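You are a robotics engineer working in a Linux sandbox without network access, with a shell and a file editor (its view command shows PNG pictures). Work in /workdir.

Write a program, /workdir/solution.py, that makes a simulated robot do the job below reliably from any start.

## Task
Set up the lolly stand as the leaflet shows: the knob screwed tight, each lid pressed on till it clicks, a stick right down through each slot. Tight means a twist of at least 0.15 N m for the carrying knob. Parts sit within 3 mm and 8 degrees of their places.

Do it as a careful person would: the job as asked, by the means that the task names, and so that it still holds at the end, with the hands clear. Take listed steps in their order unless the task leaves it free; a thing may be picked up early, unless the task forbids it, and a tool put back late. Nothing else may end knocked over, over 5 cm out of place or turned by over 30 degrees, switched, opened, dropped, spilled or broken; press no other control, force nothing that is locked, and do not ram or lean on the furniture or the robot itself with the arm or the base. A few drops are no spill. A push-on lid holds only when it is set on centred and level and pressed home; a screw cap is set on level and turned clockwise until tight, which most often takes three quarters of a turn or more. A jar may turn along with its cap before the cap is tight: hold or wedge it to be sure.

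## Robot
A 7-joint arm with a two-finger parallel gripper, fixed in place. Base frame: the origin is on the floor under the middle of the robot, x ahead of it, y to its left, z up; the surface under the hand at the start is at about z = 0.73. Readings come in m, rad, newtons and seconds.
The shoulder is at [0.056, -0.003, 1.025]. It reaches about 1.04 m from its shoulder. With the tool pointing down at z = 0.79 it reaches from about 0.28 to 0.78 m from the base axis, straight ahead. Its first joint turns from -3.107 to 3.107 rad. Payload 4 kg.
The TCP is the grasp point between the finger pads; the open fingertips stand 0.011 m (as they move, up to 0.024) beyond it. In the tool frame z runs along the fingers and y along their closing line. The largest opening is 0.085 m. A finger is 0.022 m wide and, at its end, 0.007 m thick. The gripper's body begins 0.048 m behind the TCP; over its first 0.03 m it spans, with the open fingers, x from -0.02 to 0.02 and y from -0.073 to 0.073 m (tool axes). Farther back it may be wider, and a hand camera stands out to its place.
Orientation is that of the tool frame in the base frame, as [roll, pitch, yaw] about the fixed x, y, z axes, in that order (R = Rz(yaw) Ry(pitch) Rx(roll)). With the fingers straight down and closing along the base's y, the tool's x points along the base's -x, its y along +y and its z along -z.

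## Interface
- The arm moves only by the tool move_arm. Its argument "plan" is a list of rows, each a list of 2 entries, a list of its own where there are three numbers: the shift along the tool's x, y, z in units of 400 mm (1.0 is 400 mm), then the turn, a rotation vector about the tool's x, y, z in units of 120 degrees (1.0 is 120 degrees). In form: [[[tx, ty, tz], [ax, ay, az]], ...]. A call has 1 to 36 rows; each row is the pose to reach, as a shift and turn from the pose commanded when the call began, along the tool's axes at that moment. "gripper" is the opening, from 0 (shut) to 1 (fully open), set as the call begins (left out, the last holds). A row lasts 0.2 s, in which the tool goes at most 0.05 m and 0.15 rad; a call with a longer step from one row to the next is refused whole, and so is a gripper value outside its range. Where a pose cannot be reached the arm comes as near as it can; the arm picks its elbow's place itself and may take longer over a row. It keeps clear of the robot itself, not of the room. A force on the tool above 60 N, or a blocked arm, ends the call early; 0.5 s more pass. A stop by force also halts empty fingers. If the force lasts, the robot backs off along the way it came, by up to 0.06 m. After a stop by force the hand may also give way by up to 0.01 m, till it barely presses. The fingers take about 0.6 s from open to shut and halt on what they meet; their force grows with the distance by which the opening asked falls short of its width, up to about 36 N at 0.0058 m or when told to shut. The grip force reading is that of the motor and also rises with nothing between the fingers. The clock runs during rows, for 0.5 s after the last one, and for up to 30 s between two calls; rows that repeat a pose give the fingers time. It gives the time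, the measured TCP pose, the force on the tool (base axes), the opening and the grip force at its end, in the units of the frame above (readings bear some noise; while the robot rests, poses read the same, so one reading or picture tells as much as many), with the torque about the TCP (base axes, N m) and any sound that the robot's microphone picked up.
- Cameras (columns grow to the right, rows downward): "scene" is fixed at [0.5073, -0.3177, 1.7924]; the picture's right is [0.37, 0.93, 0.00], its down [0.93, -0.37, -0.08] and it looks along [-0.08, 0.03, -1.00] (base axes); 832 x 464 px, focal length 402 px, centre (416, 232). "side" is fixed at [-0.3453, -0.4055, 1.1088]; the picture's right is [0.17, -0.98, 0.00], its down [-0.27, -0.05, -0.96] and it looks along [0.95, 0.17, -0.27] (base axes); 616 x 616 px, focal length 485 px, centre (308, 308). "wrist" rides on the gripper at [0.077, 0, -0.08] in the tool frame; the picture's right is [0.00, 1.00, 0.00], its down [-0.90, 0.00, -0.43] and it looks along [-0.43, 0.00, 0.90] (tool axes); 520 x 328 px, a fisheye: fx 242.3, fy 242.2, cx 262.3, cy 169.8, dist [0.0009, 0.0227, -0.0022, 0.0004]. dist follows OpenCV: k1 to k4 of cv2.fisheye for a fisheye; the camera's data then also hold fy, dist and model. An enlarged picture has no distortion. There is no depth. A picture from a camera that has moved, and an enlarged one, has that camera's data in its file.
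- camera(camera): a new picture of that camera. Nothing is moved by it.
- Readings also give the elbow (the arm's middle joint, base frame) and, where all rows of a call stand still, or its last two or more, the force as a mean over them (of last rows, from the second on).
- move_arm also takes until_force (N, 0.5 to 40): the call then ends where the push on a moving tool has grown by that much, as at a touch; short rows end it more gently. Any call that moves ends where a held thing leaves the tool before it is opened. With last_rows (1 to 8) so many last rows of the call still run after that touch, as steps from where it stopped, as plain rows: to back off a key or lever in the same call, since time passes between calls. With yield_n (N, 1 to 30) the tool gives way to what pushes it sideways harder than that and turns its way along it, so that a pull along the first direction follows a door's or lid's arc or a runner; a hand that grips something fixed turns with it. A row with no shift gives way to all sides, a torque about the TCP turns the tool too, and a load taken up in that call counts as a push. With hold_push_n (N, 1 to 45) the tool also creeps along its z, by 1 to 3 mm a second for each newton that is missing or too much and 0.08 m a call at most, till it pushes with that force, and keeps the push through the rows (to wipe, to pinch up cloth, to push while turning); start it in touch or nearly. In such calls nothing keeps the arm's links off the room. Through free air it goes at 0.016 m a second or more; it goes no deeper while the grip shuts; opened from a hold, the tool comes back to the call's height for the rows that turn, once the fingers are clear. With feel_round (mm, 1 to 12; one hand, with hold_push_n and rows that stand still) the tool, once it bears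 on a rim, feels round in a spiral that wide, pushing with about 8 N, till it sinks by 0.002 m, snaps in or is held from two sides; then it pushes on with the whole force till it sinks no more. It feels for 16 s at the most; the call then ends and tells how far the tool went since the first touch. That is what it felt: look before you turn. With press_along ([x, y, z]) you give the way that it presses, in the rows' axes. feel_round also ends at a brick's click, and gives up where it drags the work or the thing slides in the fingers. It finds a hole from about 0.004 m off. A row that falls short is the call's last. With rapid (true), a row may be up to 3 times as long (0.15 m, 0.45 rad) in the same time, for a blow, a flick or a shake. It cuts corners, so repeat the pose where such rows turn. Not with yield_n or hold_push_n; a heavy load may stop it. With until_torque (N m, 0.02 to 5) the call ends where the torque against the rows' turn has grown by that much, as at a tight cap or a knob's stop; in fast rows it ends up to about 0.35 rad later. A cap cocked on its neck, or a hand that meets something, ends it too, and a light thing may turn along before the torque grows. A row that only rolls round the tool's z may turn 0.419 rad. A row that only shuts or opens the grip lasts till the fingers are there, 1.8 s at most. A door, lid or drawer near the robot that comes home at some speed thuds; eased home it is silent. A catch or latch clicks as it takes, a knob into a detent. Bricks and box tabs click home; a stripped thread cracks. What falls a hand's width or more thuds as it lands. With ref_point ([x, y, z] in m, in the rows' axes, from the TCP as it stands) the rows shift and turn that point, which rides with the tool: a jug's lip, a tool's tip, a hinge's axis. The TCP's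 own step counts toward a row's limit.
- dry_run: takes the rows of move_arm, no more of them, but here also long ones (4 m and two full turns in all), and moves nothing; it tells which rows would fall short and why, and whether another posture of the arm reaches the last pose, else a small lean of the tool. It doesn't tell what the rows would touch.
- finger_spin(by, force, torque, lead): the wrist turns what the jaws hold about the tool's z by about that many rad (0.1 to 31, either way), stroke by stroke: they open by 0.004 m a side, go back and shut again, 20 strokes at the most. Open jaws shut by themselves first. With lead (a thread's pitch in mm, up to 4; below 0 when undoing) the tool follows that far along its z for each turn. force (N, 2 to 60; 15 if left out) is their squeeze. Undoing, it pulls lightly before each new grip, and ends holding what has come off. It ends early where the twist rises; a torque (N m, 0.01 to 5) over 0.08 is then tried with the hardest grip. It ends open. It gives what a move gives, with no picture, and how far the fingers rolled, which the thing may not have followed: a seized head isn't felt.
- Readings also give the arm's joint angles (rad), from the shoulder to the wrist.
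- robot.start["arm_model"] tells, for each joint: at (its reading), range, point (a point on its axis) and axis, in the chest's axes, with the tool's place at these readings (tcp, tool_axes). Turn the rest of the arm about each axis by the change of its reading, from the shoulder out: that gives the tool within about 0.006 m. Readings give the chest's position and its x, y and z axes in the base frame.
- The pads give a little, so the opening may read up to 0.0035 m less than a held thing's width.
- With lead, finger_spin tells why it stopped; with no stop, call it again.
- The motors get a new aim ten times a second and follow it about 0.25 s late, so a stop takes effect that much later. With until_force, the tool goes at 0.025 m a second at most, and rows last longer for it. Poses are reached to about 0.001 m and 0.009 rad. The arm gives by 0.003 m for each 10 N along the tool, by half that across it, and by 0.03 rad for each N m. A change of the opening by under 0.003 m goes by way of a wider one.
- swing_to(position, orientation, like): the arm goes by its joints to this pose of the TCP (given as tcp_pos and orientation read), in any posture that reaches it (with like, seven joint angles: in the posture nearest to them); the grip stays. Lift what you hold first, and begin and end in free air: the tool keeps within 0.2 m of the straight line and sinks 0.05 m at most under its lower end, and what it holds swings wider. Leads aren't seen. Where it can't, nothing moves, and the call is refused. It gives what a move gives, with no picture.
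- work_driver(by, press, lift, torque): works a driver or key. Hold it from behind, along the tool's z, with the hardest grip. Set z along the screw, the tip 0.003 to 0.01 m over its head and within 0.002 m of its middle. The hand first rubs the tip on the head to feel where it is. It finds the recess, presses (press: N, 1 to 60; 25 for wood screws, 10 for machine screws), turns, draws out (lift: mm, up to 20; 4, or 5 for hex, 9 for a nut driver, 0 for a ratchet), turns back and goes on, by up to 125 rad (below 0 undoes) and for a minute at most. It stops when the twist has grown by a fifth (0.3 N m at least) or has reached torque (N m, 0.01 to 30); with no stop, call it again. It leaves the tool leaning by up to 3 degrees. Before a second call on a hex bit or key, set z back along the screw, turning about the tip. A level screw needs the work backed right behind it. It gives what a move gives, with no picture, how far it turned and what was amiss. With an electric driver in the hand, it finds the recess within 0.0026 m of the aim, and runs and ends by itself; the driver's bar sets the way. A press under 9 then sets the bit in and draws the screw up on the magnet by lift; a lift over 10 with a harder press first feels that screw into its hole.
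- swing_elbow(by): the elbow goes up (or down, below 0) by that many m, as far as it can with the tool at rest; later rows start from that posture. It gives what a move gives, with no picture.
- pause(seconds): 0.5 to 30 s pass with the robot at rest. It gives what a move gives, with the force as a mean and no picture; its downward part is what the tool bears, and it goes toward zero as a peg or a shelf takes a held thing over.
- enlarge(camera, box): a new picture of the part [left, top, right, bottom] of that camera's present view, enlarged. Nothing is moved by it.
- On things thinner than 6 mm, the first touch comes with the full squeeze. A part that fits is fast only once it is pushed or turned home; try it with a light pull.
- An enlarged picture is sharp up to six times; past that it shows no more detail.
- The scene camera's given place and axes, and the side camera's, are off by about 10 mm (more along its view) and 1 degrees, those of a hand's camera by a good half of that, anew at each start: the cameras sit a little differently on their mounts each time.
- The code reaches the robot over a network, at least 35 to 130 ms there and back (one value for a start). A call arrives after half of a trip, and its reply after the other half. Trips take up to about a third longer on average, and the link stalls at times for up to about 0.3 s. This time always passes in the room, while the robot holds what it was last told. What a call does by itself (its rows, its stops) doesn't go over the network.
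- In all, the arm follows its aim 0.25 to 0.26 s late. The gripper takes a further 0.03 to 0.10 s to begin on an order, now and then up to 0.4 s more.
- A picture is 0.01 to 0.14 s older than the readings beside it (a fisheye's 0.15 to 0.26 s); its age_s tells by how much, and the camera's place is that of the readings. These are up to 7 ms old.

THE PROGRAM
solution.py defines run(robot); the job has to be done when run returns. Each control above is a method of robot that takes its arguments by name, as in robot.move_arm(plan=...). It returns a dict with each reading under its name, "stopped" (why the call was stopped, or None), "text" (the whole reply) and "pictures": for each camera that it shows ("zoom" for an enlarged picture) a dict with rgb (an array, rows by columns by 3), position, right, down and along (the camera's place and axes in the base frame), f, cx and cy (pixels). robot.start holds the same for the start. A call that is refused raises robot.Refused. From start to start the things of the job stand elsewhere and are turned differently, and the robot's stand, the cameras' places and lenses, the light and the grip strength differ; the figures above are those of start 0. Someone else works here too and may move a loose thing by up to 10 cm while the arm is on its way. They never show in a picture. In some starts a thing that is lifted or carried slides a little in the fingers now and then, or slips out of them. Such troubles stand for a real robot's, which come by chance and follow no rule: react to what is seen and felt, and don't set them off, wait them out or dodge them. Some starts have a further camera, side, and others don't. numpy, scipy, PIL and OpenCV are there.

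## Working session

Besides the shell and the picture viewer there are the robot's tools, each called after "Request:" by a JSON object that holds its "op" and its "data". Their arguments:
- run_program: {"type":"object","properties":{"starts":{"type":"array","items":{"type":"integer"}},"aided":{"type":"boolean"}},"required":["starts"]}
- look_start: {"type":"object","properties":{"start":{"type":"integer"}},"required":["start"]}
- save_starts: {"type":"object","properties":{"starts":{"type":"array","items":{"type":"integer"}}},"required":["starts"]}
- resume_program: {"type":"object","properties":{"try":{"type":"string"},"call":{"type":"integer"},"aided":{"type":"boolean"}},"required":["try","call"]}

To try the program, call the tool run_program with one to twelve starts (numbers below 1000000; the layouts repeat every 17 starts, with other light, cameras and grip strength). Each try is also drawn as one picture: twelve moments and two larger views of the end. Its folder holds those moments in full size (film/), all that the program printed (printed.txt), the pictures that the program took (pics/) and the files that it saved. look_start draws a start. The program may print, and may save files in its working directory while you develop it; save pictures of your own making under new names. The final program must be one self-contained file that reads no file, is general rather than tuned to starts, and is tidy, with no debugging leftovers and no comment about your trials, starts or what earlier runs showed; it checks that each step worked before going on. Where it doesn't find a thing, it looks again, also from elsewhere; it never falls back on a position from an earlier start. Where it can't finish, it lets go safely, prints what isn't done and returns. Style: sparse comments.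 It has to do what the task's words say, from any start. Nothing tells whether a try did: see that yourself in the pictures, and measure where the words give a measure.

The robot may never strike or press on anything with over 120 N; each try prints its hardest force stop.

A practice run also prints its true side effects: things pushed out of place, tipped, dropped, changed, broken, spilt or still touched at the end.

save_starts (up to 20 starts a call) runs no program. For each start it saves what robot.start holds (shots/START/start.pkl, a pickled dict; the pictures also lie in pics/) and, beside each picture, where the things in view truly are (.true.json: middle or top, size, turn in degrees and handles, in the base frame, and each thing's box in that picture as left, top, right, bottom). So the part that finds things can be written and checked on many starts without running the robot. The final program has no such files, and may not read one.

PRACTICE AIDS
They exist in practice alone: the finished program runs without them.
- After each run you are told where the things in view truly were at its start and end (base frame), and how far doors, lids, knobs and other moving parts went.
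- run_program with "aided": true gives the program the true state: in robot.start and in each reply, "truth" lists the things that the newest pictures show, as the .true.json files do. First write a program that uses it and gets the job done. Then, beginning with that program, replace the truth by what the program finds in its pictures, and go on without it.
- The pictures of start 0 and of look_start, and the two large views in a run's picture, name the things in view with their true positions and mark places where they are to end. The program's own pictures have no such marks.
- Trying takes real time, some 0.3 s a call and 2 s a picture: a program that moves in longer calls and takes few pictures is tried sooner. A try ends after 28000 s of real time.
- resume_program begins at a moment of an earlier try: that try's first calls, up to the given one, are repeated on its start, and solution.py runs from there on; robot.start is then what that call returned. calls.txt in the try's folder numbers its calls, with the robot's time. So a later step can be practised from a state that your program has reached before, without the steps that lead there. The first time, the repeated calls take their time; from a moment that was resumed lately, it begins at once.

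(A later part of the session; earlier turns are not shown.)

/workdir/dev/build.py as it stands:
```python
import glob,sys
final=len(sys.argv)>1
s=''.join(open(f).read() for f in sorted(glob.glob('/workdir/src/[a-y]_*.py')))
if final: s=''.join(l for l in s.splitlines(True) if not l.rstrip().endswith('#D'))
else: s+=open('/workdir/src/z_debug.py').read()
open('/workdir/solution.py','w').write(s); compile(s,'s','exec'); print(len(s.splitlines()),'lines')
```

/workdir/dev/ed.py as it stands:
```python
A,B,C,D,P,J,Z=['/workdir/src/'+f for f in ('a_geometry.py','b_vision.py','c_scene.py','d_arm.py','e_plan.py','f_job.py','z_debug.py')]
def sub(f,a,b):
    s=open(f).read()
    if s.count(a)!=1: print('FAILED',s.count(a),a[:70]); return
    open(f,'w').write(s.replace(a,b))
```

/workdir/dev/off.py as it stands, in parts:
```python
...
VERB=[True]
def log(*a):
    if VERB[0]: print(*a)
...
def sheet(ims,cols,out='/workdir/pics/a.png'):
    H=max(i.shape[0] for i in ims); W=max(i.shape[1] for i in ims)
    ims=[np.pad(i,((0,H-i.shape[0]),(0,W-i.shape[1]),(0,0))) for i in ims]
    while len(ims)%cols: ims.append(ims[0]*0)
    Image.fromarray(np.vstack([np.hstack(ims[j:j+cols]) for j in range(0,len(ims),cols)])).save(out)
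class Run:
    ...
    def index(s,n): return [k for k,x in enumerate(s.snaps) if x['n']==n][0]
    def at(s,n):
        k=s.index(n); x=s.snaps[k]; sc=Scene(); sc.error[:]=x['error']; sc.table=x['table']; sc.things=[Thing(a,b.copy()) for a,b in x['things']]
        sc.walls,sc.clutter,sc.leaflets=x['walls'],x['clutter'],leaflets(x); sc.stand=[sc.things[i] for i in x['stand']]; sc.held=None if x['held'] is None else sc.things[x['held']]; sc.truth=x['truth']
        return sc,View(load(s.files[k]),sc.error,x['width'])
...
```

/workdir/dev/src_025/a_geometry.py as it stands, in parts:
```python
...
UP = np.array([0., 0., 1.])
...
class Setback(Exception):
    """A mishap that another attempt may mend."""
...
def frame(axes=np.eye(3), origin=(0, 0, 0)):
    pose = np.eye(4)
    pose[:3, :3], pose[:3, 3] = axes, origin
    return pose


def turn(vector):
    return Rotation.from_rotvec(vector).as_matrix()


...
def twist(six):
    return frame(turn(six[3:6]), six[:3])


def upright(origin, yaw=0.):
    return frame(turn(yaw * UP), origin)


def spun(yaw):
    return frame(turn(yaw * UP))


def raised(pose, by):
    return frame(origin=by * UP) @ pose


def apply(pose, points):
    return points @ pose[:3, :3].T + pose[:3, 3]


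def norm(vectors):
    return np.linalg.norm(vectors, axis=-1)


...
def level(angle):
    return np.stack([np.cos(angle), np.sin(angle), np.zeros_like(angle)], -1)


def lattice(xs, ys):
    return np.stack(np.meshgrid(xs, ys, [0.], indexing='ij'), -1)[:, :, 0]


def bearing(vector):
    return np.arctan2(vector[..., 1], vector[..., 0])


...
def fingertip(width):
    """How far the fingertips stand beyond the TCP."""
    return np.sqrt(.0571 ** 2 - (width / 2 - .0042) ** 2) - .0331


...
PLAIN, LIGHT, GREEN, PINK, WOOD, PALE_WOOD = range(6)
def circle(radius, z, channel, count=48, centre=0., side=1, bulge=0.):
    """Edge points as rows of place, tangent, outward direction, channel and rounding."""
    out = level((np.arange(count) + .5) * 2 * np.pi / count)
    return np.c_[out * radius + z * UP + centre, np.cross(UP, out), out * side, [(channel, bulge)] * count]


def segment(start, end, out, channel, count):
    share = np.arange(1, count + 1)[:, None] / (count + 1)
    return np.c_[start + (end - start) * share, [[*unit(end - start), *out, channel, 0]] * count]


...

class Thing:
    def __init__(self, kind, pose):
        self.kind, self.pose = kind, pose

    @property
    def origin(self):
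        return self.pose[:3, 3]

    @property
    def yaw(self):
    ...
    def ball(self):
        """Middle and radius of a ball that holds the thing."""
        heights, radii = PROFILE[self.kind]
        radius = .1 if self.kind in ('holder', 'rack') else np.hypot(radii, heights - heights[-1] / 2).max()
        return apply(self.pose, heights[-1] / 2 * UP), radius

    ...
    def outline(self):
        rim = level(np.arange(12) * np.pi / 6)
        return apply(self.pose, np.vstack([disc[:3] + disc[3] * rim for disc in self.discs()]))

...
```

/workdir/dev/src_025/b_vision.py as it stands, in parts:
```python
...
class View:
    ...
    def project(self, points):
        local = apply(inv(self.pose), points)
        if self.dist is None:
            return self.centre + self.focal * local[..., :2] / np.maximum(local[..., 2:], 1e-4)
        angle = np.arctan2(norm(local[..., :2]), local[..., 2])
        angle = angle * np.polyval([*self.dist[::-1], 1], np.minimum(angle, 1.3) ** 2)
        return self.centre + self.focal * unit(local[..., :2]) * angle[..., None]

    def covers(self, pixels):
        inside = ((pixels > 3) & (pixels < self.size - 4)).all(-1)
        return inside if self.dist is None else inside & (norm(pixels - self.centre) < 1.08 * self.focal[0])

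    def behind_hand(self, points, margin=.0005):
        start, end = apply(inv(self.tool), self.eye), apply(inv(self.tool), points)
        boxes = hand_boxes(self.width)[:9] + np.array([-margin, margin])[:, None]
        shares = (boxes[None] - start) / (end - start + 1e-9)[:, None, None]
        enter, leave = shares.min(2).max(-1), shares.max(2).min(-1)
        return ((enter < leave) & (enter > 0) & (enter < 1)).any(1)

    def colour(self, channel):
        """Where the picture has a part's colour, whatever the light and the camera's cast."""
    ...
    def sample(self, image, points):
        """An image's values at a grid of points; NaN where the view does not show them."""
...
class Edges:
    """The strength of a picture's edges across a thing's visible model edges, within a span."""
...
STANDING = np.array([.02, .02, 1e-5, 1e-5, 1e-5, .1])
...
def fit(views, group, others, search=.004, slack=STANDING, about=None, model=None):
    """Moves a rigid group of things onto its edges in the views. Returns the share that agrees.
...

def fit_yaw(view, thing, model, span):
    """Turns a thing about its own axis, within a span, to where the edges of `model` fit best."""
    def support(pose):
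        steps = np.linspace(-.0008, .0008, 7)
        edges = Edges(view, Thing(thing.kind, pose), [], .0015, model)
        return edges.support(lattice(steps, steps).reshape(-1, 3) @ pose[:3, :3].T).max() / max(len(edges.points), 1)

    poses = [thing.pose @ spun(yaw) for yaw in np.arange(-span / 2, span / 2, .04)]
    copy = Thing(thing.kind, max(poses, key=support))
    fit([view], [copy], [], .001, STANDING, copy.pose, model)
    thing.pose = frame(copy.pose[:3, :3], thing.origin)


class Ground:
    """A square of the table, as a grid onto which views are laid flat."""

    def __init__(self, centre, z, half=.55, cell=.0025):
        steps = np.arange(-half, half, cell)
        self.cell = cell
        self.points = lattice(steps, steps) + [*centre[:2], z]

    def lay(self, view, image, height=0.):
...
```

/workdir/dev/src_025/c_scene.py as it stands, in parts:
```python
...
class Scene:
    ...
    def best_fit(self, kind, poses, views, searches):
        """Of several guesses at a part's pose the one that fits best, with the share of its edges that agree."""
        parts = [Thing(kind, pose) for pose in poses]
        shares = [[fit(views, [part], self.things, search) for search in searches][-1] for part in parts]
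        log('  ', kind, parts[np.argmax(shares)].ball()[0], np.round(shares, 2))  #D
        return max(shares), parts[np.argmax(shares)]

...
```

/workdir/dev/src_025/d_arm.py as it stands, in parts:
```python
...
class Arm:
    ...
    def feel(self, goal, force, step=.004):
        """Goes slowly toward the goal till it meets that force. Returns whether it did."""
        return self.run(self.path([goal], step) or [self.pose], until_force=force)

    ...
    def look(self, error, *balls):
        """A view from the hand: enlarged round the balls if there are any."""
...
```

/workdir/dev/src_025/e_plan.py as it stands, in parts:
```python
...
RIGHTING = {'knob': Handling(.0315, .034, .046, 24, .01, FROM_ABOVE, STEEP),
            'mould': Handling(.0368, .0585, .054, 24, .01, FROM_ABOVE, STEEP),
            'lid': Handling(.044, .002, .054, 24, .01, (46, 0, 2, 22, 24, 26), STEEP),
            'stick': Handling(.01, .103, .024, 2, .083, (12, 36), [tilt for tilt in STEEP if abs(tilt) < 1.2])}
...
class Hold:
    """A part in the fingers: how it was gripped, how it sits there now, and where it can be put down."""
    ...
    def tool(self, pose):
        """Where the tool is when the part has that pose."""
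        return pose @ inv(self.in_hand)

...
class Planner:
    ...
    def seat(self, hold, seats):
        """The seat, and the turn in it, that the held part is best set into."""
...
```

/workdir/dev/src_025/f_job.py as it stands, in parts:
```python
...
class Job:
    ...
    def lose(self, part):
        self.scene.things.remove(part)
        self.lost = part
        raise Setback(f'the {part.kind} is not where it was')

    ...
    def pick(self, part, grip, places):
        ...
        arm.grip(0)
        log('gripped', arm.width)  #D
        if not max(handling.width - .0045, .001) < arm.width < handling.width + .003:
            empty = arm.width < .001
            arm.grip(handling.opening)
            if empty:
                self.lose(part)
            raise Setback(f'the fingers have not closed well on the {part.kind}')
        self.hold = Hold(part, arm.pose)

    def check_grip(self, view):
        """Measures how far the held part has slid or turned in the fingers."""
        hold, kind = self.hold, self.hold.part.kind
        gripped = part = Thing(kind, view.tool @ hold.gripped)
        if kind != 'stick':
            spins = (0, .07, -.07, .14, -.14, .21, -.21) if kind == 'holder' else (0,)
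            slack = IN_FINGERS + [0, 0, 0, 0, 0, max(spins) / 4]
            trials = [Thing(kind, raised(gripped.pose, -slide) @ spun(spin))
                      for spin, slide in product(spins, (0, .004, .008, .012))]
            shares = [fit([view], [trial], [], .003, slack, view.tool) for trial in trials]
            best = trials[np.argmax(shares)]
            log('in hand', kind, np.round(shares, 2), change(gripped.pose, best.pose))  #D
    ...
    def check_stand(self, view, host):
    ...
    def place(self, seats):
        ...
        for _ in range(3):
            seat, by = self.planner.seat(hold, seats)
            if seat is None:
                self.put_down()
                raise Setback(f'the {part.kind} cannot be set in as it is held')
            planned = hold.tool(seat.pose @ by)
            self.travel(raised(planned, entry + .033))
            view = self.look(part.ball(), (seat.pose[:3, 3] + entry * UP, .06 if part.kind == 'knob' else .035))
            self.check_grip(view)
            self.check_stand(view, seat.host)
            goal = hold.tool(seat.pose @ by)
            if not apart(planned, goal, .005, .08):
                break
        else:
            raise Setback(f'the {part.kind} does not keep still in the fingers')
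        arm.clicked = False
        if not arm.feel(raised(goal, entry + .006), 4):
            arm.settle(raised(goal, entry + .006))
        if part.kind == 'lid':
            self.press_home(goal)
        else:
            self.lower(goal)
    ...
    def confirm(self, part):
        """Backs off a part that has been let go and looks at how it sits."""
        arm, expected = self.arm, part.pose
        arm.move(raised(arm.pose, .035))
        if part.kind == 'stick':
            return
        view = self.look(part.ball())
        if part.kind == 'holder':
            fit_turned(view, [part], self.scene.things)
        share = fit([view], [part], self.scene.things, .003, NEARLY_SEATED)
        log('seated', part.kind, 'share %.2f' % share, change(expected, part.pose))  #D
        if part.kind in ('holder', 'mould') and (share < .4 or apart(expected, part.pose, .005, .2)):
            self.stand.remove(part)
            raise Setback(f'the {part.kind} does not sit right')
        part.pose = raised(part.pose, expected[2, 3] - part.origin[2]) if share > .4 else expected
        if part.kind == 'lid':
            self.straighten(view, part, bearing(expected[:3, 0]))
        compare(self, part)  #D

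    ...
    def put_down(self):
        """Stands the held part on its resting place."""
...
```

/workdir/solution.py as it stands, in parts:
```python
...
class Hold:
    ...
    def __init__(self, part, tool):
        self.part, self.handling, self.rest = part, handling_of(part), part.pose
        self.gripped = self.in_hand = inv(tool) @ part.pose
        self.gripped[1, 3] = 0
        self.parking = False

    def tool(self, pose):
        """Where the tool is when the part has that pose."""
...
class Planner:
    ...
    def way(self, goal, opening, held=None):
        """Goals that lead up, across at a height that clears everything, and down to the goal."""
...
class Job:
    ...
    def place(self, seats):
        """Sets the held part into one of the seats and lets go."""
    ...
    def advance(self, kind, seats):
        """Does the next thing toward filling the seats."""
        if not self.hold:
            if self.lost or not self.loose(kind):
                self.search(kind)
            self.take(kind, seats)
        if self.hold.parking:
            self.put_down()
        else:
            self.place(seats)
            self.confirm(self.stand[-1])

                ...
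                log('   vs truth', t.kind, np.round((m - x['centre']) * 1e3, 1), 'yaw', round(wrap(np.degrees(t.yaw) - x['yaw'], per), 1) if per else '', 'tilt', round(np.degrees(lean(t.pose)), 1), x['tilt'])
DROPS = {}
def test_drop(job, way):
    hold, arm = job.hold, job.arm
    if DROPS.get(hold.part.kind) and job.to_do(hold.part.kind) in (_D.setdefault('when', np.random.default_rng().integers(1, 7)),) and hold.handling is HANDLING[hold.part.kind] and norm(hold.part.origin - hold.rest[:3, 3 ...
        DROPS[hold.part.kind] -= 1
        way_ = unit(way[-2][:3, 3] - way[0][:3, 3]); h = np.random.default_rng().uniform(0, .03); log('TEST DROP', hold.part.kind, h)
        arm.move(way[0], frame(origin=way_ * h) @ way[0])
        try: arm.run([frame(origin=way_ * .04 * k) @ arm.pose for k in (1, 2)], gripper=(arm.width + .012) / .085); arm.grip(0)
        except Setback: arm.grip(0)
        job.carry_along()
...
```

View /workdir/pics/a.png

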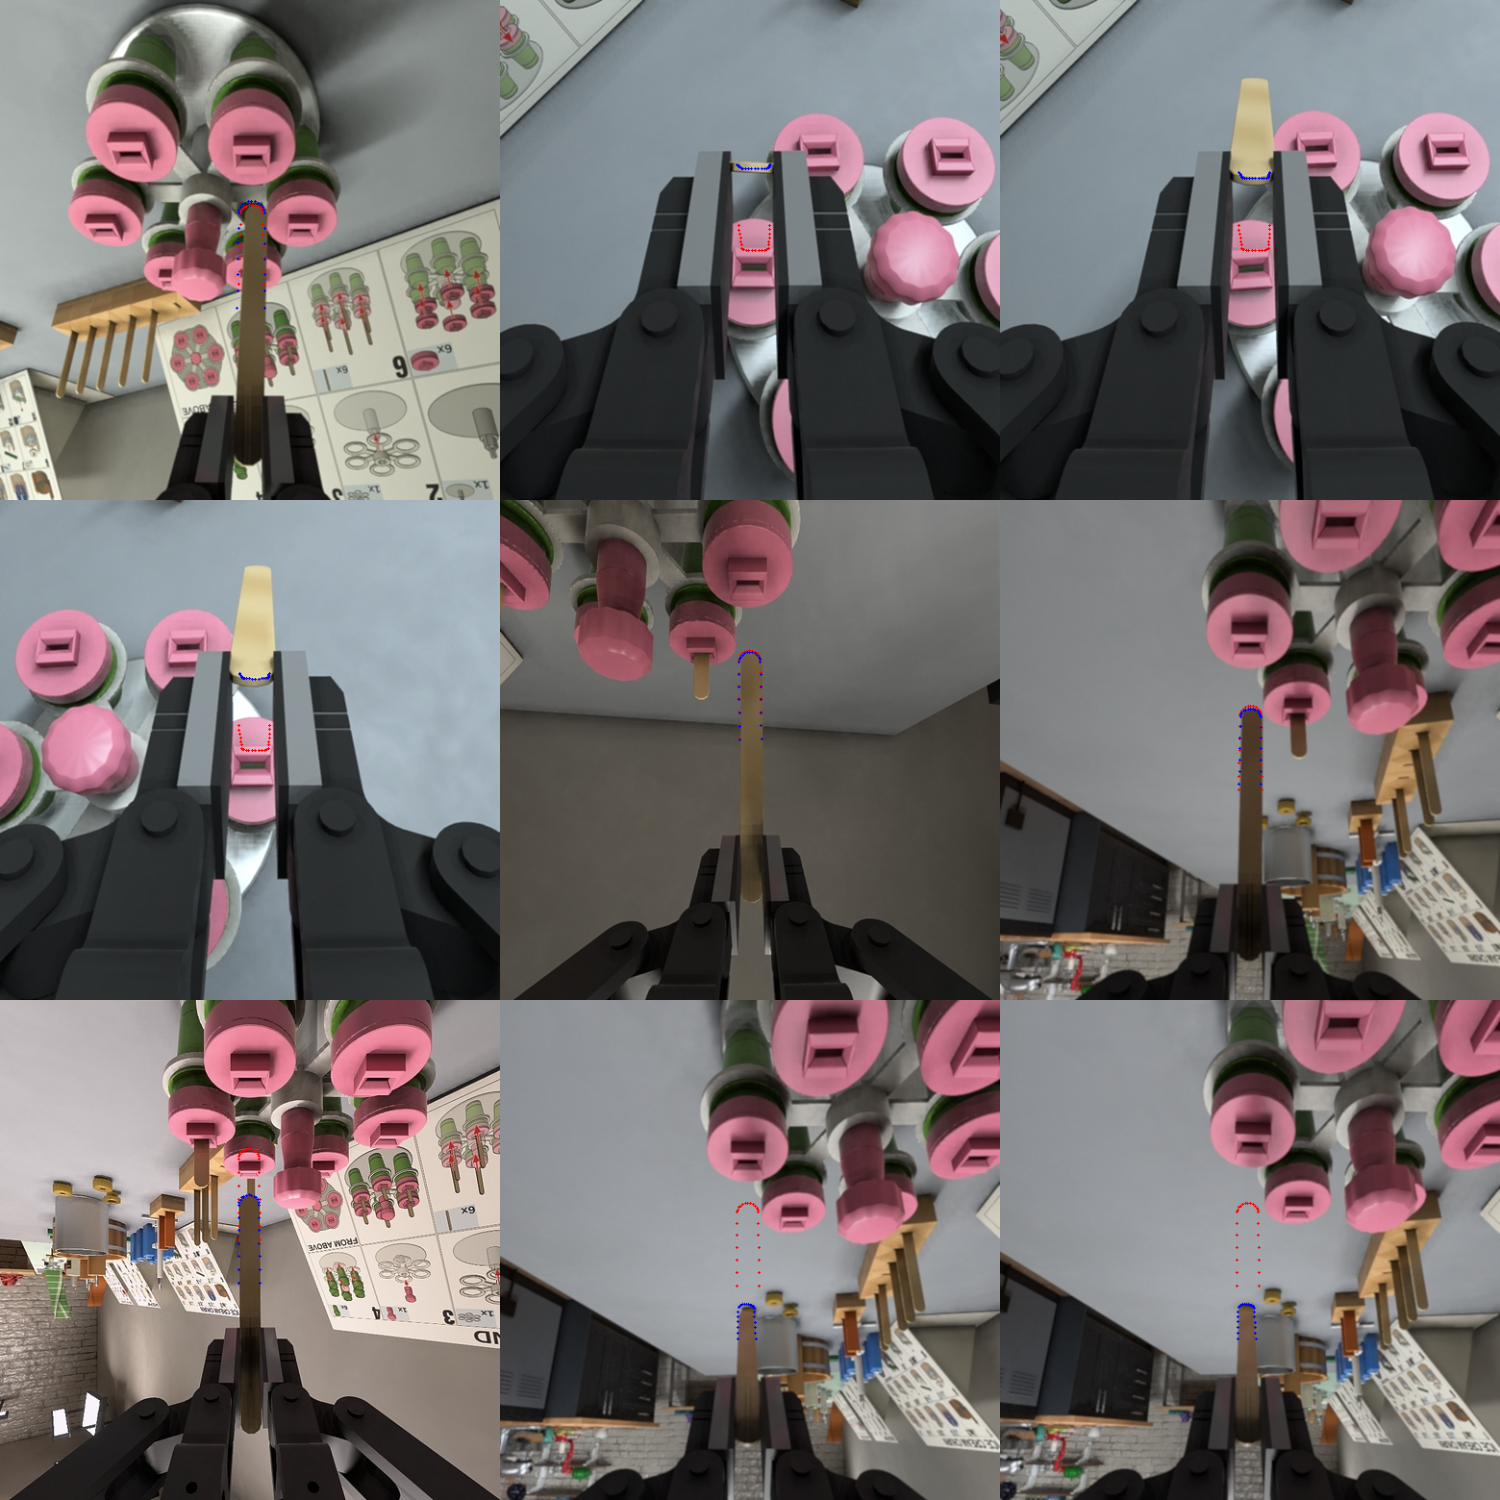

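```bash
cd /workdir && cat > dev/t_tip.py <<'E'
exec(open('dev/off.py').read())
def end_edges(_):
    out = level(np.linspace(0, 2 * np.pi, 28, endpoint=False))[:, [0, 2, 1]]
    ends = out * .005 + np.where(out[:, 2:] > 0, .109, .005) * UP
    return np.c_[ends, np.cross(out, [0, 1, 0]), out, [(CH, 0)] * len(out)]
def support(view, pose, model):
    steps = np.linspace(-.0008, .0008, 7)
    edges = Edges(view, Thing('stick', pose), [], .0015, model)
    return edges.support(lattice(steps, steps).reshape(-1, 3) @ pose[:3, :3].T).max() / max(len(edges.points), 1)
ims=[]
CH=int(sys.argv[1])
for name,n in [('020_start40',462),('020_start42',665),('020_start42',673),('020_start42',696),('024_start38',419),('024_start39',353),('024_start43',383),('025_start73',387),('025_start73',389)]:
    r=Run(name); sc,v=r.at(n); p=sc.held.pose
    m=apply(p,.057*UP); t=min([t for t in sc.truth if 'stick' in t['name'] and 'rack' not in t['name']],key=lambda t:norm(m-t['centre']))
    pinch=v.tool@frame(origin=(fingertip(.01)-.004)*UP)
    t0=time.time()
    pivs=np.arange(-1,1,.02); sl=np.arange(-.008,.03,.001)
    S=np.array([[support(v,pinch@twist(np.array([0,0,0,0,a,0]))@inv(pinch)@p@frame(origin=s*UP),end_edges) for a in pivs] for s in sl])
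    i,j=np.unravel_index(S.argmax(),S.shape)
    q=pinch@twist(np.array([0,0,0,0,pivs[j],0]))@inv(pinch)@p@frame(origin=sl[i]*UP)
    print(name,n,v.size,round(v.focal[0]),'best',round(np.degrees(pivs[j])),sl[i].round(3),S.max().round(2),'err',np.round((apply(q,.057*UP)-t['centre'])*1e3,1),t['tilt'],'at0',S[8,50].round(2),round(time.time()-t0,1))
    print('    ',np.round(S.max(1)*100).astype(int))
    im=v.raw.copy()
    for pose,c in ((p,(255,0,0)),(q,(0,0,255))):
        for px in v.project(apply(pose,end_edges(0)[:,:3])): cv2.circle(im,tuple(px.astype(int)),1,c,-1)
    ims.append(cv2.resize(im,(500,500)))
sheet(ims,3)
E
python dev/t_tip.py 0; python dev/t_tip.py 4
```

```text
020_start40 462 [520 520] 392 best 25 0.029 0.99 err [-7.6  3.2 25.8] 1 at0 0.83 2.8
     [73 72 74 72 74 78 77 96 96 87 96 96 92 90 89 82 80 82 82 85 84 86 84 91 92 97 97 97 97 98 98 98 98 98 98 99 99 99]
020_start42 665 [520 520] 601 best 53 -0.002 0.97 err [ 17.6 -21.8  15.9] 162 at0 0.46 2.8
     [94 93 92 92 97 96 97 89 79 73 71 81 83 86 86 79 70 75 82 90 69 69 68 69 70 70 69 69 69 69 68 68 68 68 68 69 68 66]
020_start42 673 [520 520] 601 best 55 -0.001 1.0 err [  8.8 -11.7  10.3] 144 at0 0.45 2.8
     [ 89  91  91  91  83  99 100 100 100  97  95  82  84  79  78  80  83  79  89  89  72  74  75  73  73  73  72  67  65  68  67  67  67  67  65  63  64  64]
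020_start42 696 [520 520] 601 best 53 0.0 1.0 err [ 6.5 -8.9  8.5] 142 at0 0.46 2.9
     [ 80  77  79  82  82  81 100 100 100  96  95  92  71  72  74  79  81  76  78  76  70  71  70  67  68  72  72  64  62  62  64  63  63  62  64  63  62  63]
024_start38 419 [520 520] 308 best -1 -0.001 0.77 err [ 0.2 -0.3 -0.4] 179 at0 0.73 3.0
     [67 66 67 69 70 68 69 77 73 64 62 59 61 64 67 66 68 68 69 64 61 59 60 57 51 50 50 55 52 59 65 57 56 55 54 54 56 54]
024_start39 353 [520 520] 364 best -1 0.0 1.0 err [-0.9  0.3  0.2] 179 at0 0.98 4.3
     [ 86  82  83  80  81  81  82  98 100 100  86  80  85  86  77  84  82  81  79  83  80  81  88  85  80  83  86  87  87  87  83  81  77  72  81  79  65  63]
024_start43 383 [520 520] 302 best 3 0.024 1.0 err [ 0.4 -1.   1.7] 0 at0 0.62 2.7
     [ 88  88  87  92  93  91  90  88  87  86  87  88  90  87  87  80  77  79  82  81  82  80  79  82  87  90  98 100 100 100 100 100 100 100 100  99  92  82]
025_start73 387 [520 520] 347 best -44 -0.008 0.98 err [ 1.3  2.6 -1.2] 135 at0 0.37 2.5
     [98 97 91 87 88 87 93 95 96 94 93 92 94 93 93 93 91 89 87 90 95 93 98 98 98 97 97 98 97 98 97 98 97 97 97 97 96 96]
025_start73 389 [520 520] 347 best -42 -0.008 1.0 err [ 1.4  2.6 -2.3] 135 at0 0.28 2.7
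     [100 100  96  91  95  94  94  92  91  96  96  98  97  97  97  96  97  95  92  91  95  97  99  99  99  99  99  98  99  97  98  97  98  97  97  96  96  96]
020_start40 462 [520 520] 392 best 39 -0.006 0.57 err [-30.3  17.8  -1.1] 1 at0 0.28 3.6
     [54 55 57 55 55 55 55 55 54 54 55 54 56 54 56 53 40 39 35 35 36 37 36 39 42 41 42 44 44 43 44 46 46 46 46 47 46 47]
020_start42 665 [520 520] 601 best 53 -0.002 0.93 err [ 17.6 -21.8  15.9] 162 at0 0.04 3.7
     [87 88 88 88 90 92 93 89 86 84 82 80 77 73 67 63 57 53 53 52 52 52 52 51 51 50 50 50 49 48 47 46 46 45 45 44 44 44]
020_start42 673 [520 520] 601 best 54 0.002 0.96 err [ 7.  -9.4 11.2] 144 at0 0.08 3.7
     [52 51 51 54 55 55 62 82 91 95 96 67 59 64 69 75 73 70 63 62 63 55 54 53 53 54 54 57 54 54 54 54 53 53 53 56 56 55]
020_start42 696 [520 520] 601 best 55 0.002 0.95 err [ 6.1 -8.4 11.5] 142 at0 0.04 3.7
     [54 58 58 57 56 55 65 65 89 93 95 84 66 75 81 82 82 80 72 59 56 56 58 58 57 56 54 53 52 53 54 53 53 52 50 55 55 54]
024_start38 419 [520 520] 308 best 0 0.0 0.82 err [ 0.4 -1.1  0.4] 179 at0 0.82 3.5
     [62 61 61 61 61 59 63 75 82 73 59 56 55 56 55 54 54 55 54 52 52 51 48 47 46 45 43 42 42 54 62 57 50 49 48 49 49 49]
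024_start39 353 [520 520] 364 best -5 -0.005 0.47 err [-1.4 -2.4 -4.1] 179 at0 0.34 3.5
     [42 45 45 47 44 44 44 42 42 43 43 41 43 42 41 40 40 40 40 38 37 37 37 35 35 38 41 42 45 44 44 42 40 36 37 37 38 37]
024_start43 383 [520 520] 302 best 54 0.001 0.54 err [-18.2  25.3 -12.6] 0 at0 0.06 3.6
     [43 45 43 42 42 41 41 42 53 54 50 50 47 47 39 42 44 41 41 41 41 39 41 42 45 47 50 50 47 47 45 45 44 45 46 46 45 41]
025_start73 387 [520 520] 347 best -37 0.015 0.82 err [ 4.3 19.7 12.9] 135 at0 0.05 3.5
     [54 68 70 66 60 57 53 53 54 53 53 54 52 53 53 52 54 53 54 55 60 73 80 82 80 81 81 80 81 80 80 80 80 79 79 79 79 78]
025_start73 389 [520 520] 347 best -36 0.015 0.9 err [ 4.2 19.4 12.2] 135 at0 0.03 3.5
     [63 77 80 79 64 62 62 61 62 61 60 61 60 59 63 62 60 60 61 59 73 81 89 90 90 88 90 87 89 87 87 87 86 86 85 85 85 82]
```

```bash
cd /workdir && python - <<'E'
exec(open('dev/ed.py').read())
sub(A,'''class Thing:
    def __init__''','''def tip_edges(_):
    out = level(np.linspace(0, -np.pi, 13))[:, [0, 2, 1]]
    arc = np.c_[.005 * (out + UP), np.cross(out, (0, 1, 0)), out, [(PLAIN, 0)] * len(out)]
    sides = [segment(.005 * (side + UP), .005 * side + .05 * UP, side, PLAIN, 6) for side in out[[0, -1]]]
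    return np.vstack([arc, *sides])


class Thing:
    def __init__''')
sub(B,'''def fit_yaw(view, thing, model, span):
    """Turns a thing about its own axis, within a span, to where the edges of `model` fit best."""
    def support(pose):
        steps = np.linspace(-.0008, .0008, 7)
        edges = Edges(view, Thing(thing.kind, pose), [], .0015, model)
        return edges.support(lattice(steps, steps).reshape(-1, 3) @ pose[:3, :3].T).max() / max(len(edges.points), 1)

    poses = [thing.pose @ spun(yaw) for yaw in np.arange(-span / 2, span / 2, .04)]
    copy = Thing(thing.kind, max(poses, key=support))
    fit([view], [copy], [], .001, STANDING, copy.pose, model)
    thing.pose = frame(copy.pose[:3, :3], thing.origin)
''','''def showing(view, model, thing):
    """How well the edges of `model` show about where the thing is."""
    steps, edges = np.linspace(-.0008, .0008, 7), Edges(view, thing, [], .0015, model)
    return edges.support(lattice(steps, steps).reshape(-1, 3) @ thing.pose[:3, :3].T).max() / max(len(edges.points), 1)


def fit_yaw(view, thing, model, span):
    """Turns a thing about its own axis, within a span, to where the edges of `model` fit best."""
    trials = [Thing(thing.kind, thing.pose @ spun(yaw)) for yaw in np.arange(-span / 2, span / 2, .04)]
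    best = max(trials, key=partial(showing, view, model))
    fit([view], [best], [], .001, STANDING, best.pose, model)
    thing.pose = frame(best.pose[:3, :3], thing.origin)


def has_swung(view, stick):
    """Whether the free end of a stick that is held by its edges shows elsewhere than it should."""
    pinch, swings = view.tool @ upright(fingertip(view.width) * UP), np.arange(-1, 1, .01)
    poses = [pinch @ frame(turn([0, swing, 0])) @ inv(pinch) @ stick.pose for swing in swings]
    shown = np.array([showing(view, tip_edges, Thing('stick', pose)) for pose in poses])
    log('swung', shown[abs(swings) < .1].max(), shown.max(), swings[shown.argmax()])  #D
    return shown[abs(swings) < .1].max() < shown.max() - .1


def stands_out(view, stick):
    """Whether there is wood where a seated stick rises from its lid."""
    shaft = lattice(np.linspace(-.003, .003, 5), np.linspace(.088, .1, 9))[..., [0, 2, 1]]
    wood, steps = view.colour(PALE_WOOD), np.linspace(-.002, .002, 9)
    shares = [np.nan_to_num(view.sample(wood, apply(stick.pose, shaft + (0, step, 0)))).mean() for step in steps]
    log('stands out', max(shares))  #D
    return max(shares) > .4
''')
sub(J,'''        self.hold = Hold(part, arm.pose)

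''','''        self.hold = Hold(part, arm.pose)
        if part.fallen:
            self.draw_out()

    def draw_out(self):
        """Draws the held part along the table till none of it lies under the stand's rings."""
        arm, hold, axis = self.arm, self.hold, self.stand[0].origin
        if (under := .09 - norm((hold.part.outline() - axis)[:, :2]).min()) > 0:
            log('under', under)  #D
            arm.feel(frame(origin=under * level(bearing(arm.pose[:3, 3] - axis)) + .002 * UP) @ arm.pose, 5, .008)
            hold.rest = raised(arm.pose @ hold.in_hand, -.002)

''')
sub(J,'''            self.check_grip(view)
            self.check_stand(view, seat.host)
''','''            self.check_grip(view)
            if hold.handling is RIGHTING['stick'] and has_swung(view, part):
                self.put_down()
                raise Setback('the stick has swung in the fingers')
            self.check_stand(view, seat.host)
''')
sub(J,'''        if part.kind == 'stick':
            return
        view = self.look(part.ball())
''','''        view = self.look(part.ball())
        if part.kind == 'stick':
            if not stands_out(view, part):
                self.stand.remove(part)
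                self.lose(part)
            return
''')
E
cat > dev/t_tip.py <<'E'
exec(open('dev/off.py').read())
for name,n in [('020_start40',462),('020_start42',665),('020_start42',673),('020_start42',696),('024_start38',419),('024_start39',353),('024_start43',383),('025_start73',387),('025_start73',389)]:
    r=Run(name); sc,v=r.at(n); print(name,n,has_swung(v,sc.held))
# seated sticks and empty lids in the pictures taken over the seats
import os
VERB[0]=False
full,empty=[],[]
src=open('/workdir/src/b_vision.py').read()
exec(src[src.index('def stands_out'):src.index('class Ground')].replace('return max(shares) > .4','return max(shares)'))
for d in sorted(glob.glob('/workdir/runs/02[35]*')):
    r=Run(d.split('/')[-1]); f_,e_=[],[]
    for x in r.snaps:
        if x['held'] is None or x['things'][x['held']][0]!='stick': continue
        sc,v=r.at(x['n'])
        sticks=[t for t in sc.stand if t.kind=='stick']
        for lid in [t for t in sc.stand if t.kind=='lid']:
            s=Thing('stick',raised(lid.pose,.012-.073))
            pts=apply(s.pose,np.array([[0,0,.083],[0,0,.114]]))
            if not v.covers(v.project(pts)).all() or v.behind_hand(pts,.004).any() or norm(s.origin[:2]-sc.held.origin[:2])<.02: continue
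            (f_ if any(norm(t.origin[:2]-s.origin[:2])<.01 for t in sticks) else e_).append(stands_out(v,s))
    print(d.split('/')[-1],'full',np.round(sorted(f_)[:6],2),'empty',np.round(sorted(e_)[-3:],2))
E
python dev/t_tip.py
```

```text
swung 0.86391306 0.9091227 0.7400000000000015
020_start40 462 False
swung 0.78219277 0.970447 0.29000000000000115
020_start42 665 True
swung 0.7053223 0.96155024 0.2600000000000011
020_start42 673 True
swung 0.7393948 0.9476799 0.2600000000000011
020_start42 696 True
swung 0.72328895 0.72328895 -0.00999999999999912
024_start38 419 False
swung 0.99982095 0.99982095 -0.01999999999999913
024_start39 353 False
swung 0.82793534 0.91647685 -0.4199999999999995
024_start43 383 False
swung 0.1812078 0.861156 -0.7499999999999998
025_start73 387 True
swung 0.046293423 0.9335461 -0.7499999999999998
025_start73 389 True
023_start61 full [1. 1. 1. 1.] empty [0.04 0.49 0.67]
023_start62 full [1. 1. 1. 1. 1.] empty [0.   0.   0.53]
023_start63 full [1. 1. 1. 1.] empty [0.   0.05 1.  ]
023_start64 full [1. 1. 1. 1.] empty [0.   0.01 0.03]
023_start65 full [1. 1. 1. 1.] empty [0.   0.   0.97]
023_start66 full [1. 1. 1. 1. 1.] empty [0.   0.49 0.7 ]
023_start67 full [1. 1. 1. 1.] empty [0.01 0.01 0.84]
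023_start68 full [1. 1. 1. 1.] empty [0.   0.67 0.8 ]
023_start69 full [1. 1. 1. 1.] empty [0.01 0.41 0.8 ]
023_start70 full [1. 1. 1. 1.] empty [0.   0.07 0.61]
023_start71 full [1. 1. 1. 1.] empty [0.07 0.68 0.91]
023_start72 full [1. 1. 1. 1. 1.] empty [0.01 0.69 0.87]
025_start73 full [0. 1. 1.] empty [0.66 0.72 1.  ]
025_start74 full [1. 1. 1. 1.] empty [0.   0.05 0.1 ]
025_start75 full [1. 1. 1. 1.] empty [0.   0.   0.47]
025_start76 full [0.97 1.   1.   1.   1.   1.  ] empty [0.   0.   0.69]
025_start77 full [1. 1. 1. 1.] empty [0.  0.  0.2]
025_start78 full [1. 1. 1. 1.] empty [0.   0.   0.77]
025_start79 full [1. 1. 1. 1. 1.] empty [0.  0.6 0.8]
025_start80 full [1. 1. 1. 1.] empty [0.  0.6 1. ]
025_start81 full [1. 1. 1. 1.] empty [0.01 0.01 0.61]
025_start82 full [1. 1. 1. 1. 1.] empty [0.01 0.18 0.64]
025_start83 full [1. 1. 1. 1.] empty [0.05 0.08 0.75]
025_start85 full [1. 1. 1. 1.] empty [0.   0.   0.91]
```

```bash
cd /workdir && python - <<'E'
exec(open('dev/ed.py').read())
sub(A,'''    out = level(np.linspace(0, -np.pi, 13))[:, [0, 2, 1]]
    arc = np.c_[.005 * (out + UP), np.cross(out, (0, 1, 0)), out, [(PLAIN, 0)] * len(out)]
    sides = [segment(.005 * (side + UP), .005 * side + .05 * UP, side, PLAIN, 6) for side in out[[0, -1]]]
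    return np.vstack([arc, *sides])
''','''    out = level(np.linspace(0, -np.pi, 17))[:, [0, 2, 1]]
    return np.c_[.005 * (out + UP), np.cross(out, (0, 1, 0)), out, [(PLAIN, 0)] * len(out)]
''')
sub(B,"return max(shares) > .4","return max(shares) > .6")
E
sed -i '/^# seated sticks/,$d' dev/t_tip.py; python dev/t_tip.py
```

```text
swung 0.96292925 0.96292925 0.030000000000000915
020_start40 462 False
swung 0.9756002 0.991334 -0.24999999999999933
020_start42 665 False
swung 0.91839844 0.9816082 -0.24999999999999933
020_start42 673 False
swung 0.9346972 0.9876779 -0.23999999999999932
020_start42 696 False
swung 0.7455326 0.82829154 0.5700000000000014
024_start38 419 False
swung 0.999778 0.999778 -0.01999999999999913
024_start39 353 False
swung 0.9643758 0.99884987 0.8400000000000016
024_start43 383 False
swung 0.29134166 0.97879094 -0.7499999999999998
025_start73 387 True
swung 0.041052606 0.9950677 -0.7299999999999998
025_start73 389 True
```

```bash
cd /workdir && cp dev/src_025/a_geometry.py dev/src_025/b_vision.py src/ && python - <<'E'
exec(open('dev/ed.py').read())
sub(B,'''class Ground:''','''def shows_wood(view, stick, low, high):
    """Whether the view has wood where the stick should be, between two heights over its foot."""
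    shaft = lattice(np.linspace(-.003, .003, 5), np.linspace(low, high, 9))[..., [0, 2, 1]]
    wood, steps = view.colour(PALE_WOOD), np.linspace(-.002, .002, 9)
    shares = [np.nan_to_num(view.sample(wood, apply(stick.pose, shaft + (0, step, 0)))).mean() for step in steps]
    log('wood', low, max(shares))  #D
    return max(shares) > .6


class Ground:''')
sub(J,"has_swung(view, part)","not shows_wood(view, part, .006, .018)")
sub(J,"not stands_out(view, part)","not shows_wood(view, part, .088, .1)")
E
cat > dev/t_tip.py <<'E'
exec(open('dev/off.py').read())
for name,n in [('020_start40',462),('020_start42',665),('020_start42',673),('020_start42',696),('024_start38',419),('024_start39',353),('024_start43',383),('025_start73',387),('025_start73',389)]:
    r=Run(name); sc,v=r.at(n); print(name,n,shows_wood(v,sc.held,.006,.018))
    logs=np.log(v.rgb+8); tints=(logs-logs.mean(2,keepdims=True)).reshape(-1,3); bright=v.channels[LIGHT].ravel()>np.median(v.channels[LIGHT])
    L=logs-np.median(tints[bright],0)
    for z in (.012,.05,.08):
        u,w=v.project(apply(sc.held.pose,z*UP)).astype(int); r_,g,b=L[w,u]; print('     ',z,v.rgb[w,u].round(),round(r_-g,2),round(g-b,2))
E
python dev/t_tip.py
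```

```text
wood 0.006 0.99761283
020_start40 462 True
      0.012 [99. 85. 59.] 0.15 0.25
      0.05 [93. 77. 52.] 0.16 0.28
      0.08 [88. 73. 50.] 0.16 0.26
wood 0.006 0.0
020_start42 665 False
      0.012 [184. 130. 152.] 0.41 -0.1
      0.05 [212. 149. 173.] 0.42 -0.1
      0.08 [ 89.  97. 102.] -0.01 -0.0
wood 0.006 0.0
020_start42 673 False
      0.012 [191. 137. 158.] 0.39 -0.09
      0.05 [184. 139. 156.] 0.35 -0.06
      0.08 [76. 83. 87.] -0.0 0.0
wood 0.006 0.0
020_start42 696 False
      0.012 [213. 150. 174.] 0.42 -0.09
      0.05 [234. 169. 194.] 0.39 -0.09
      0.08 [131. 143. 151.] -0.01 -0.0
wood 0.006 1.0
024_start38 419 True
      0.012 [106.  86.  57.] 0.19 0.34
      0.05 [102.  85.  58.] 0.17 0.32
      0.08 [94. 80. 56.] 0.14 0.29
wood 0.006 1.0
024_start39 353 True
      0.012 [78. 56. 39.] 0.31 0.32
      0.05 [74. 58. 40.] 0.24 0.33
      0.08 [65. 52. 36.] 0.21 0.32
wood 0.006 0.13333334
024_start43 383 False
      0.012 [217. 136. 154.] 0.38 -0.17
      0.05 [93. 74. 53.] 0.14 0.25
      0.08 [70. 55. 38.] 0.15 0.27
wood 0.006 0.0
025_start73 387 False
      0.012 [160. 164. 169.] -0.0 -0.0
      0.05 [168. 172. 176.] -0.0 0.0
      0.08 [103.  78.  58.] 0.27 0.3
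wood 0.006 0.0
025_start73 389 False
      0.012 [159. 163. 167.] -0.0 0.0
      0.05 [159. 162. 166.] -0.0 0.0
      0.08 [100.  75.  56.] 0.28 0.28
```

```bash
cd /workdir && python - <<'E'
exec(open('dev/ed.py').read())
sub(P,"        self.parking = False\n\n    def tool","        self.parking, self.attempts = False, 0\n\n    def tool")
sub(J,'''        if self.hold.parking:
            self.put_down()
        else:
            self.place(seats)''','''        if self.hold.parking or self.hold.attempts == 3:
            self.put_down()
        else:
            self.hold.attempts += 1
            self.place(seats)''')
sub(Z,"h = np.random.default_rng().uniform(0, .03)","h = max(norm(way[-2][:3, 3] - way[0][:3, 3]) - np.random.default_rng().uniform(.12, .26), 0)")
sub(Z,"DROPS = {}","DROPS = {'stick': 1}")
E
python dev/build.py && grep -n "def shows_wood" -A8 solution.py
```

```text
1751 lines
496:def shows_wood(view, stick, low, high):
497-    """Whether the view has wood where the stick should be, between two heights over its foot."""
498-    shaft = lattice(np.linspace(-.003, .003, 5), np.linspace(low, high, 9))[..., [0, 2, 1]]
499-    wood, steps = view.colour(PALE_WOOD), np.linspace(-.002, .002, 9)
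500-    shares = [np.nan_to_num(view.sample(wood, apply(stick.pose, shaft + (0, step, 0)))).mean() for step in steps]
501-    log('wood', low, max(shares))  #D
502-    return max(shares) > .6
503-
504-
```

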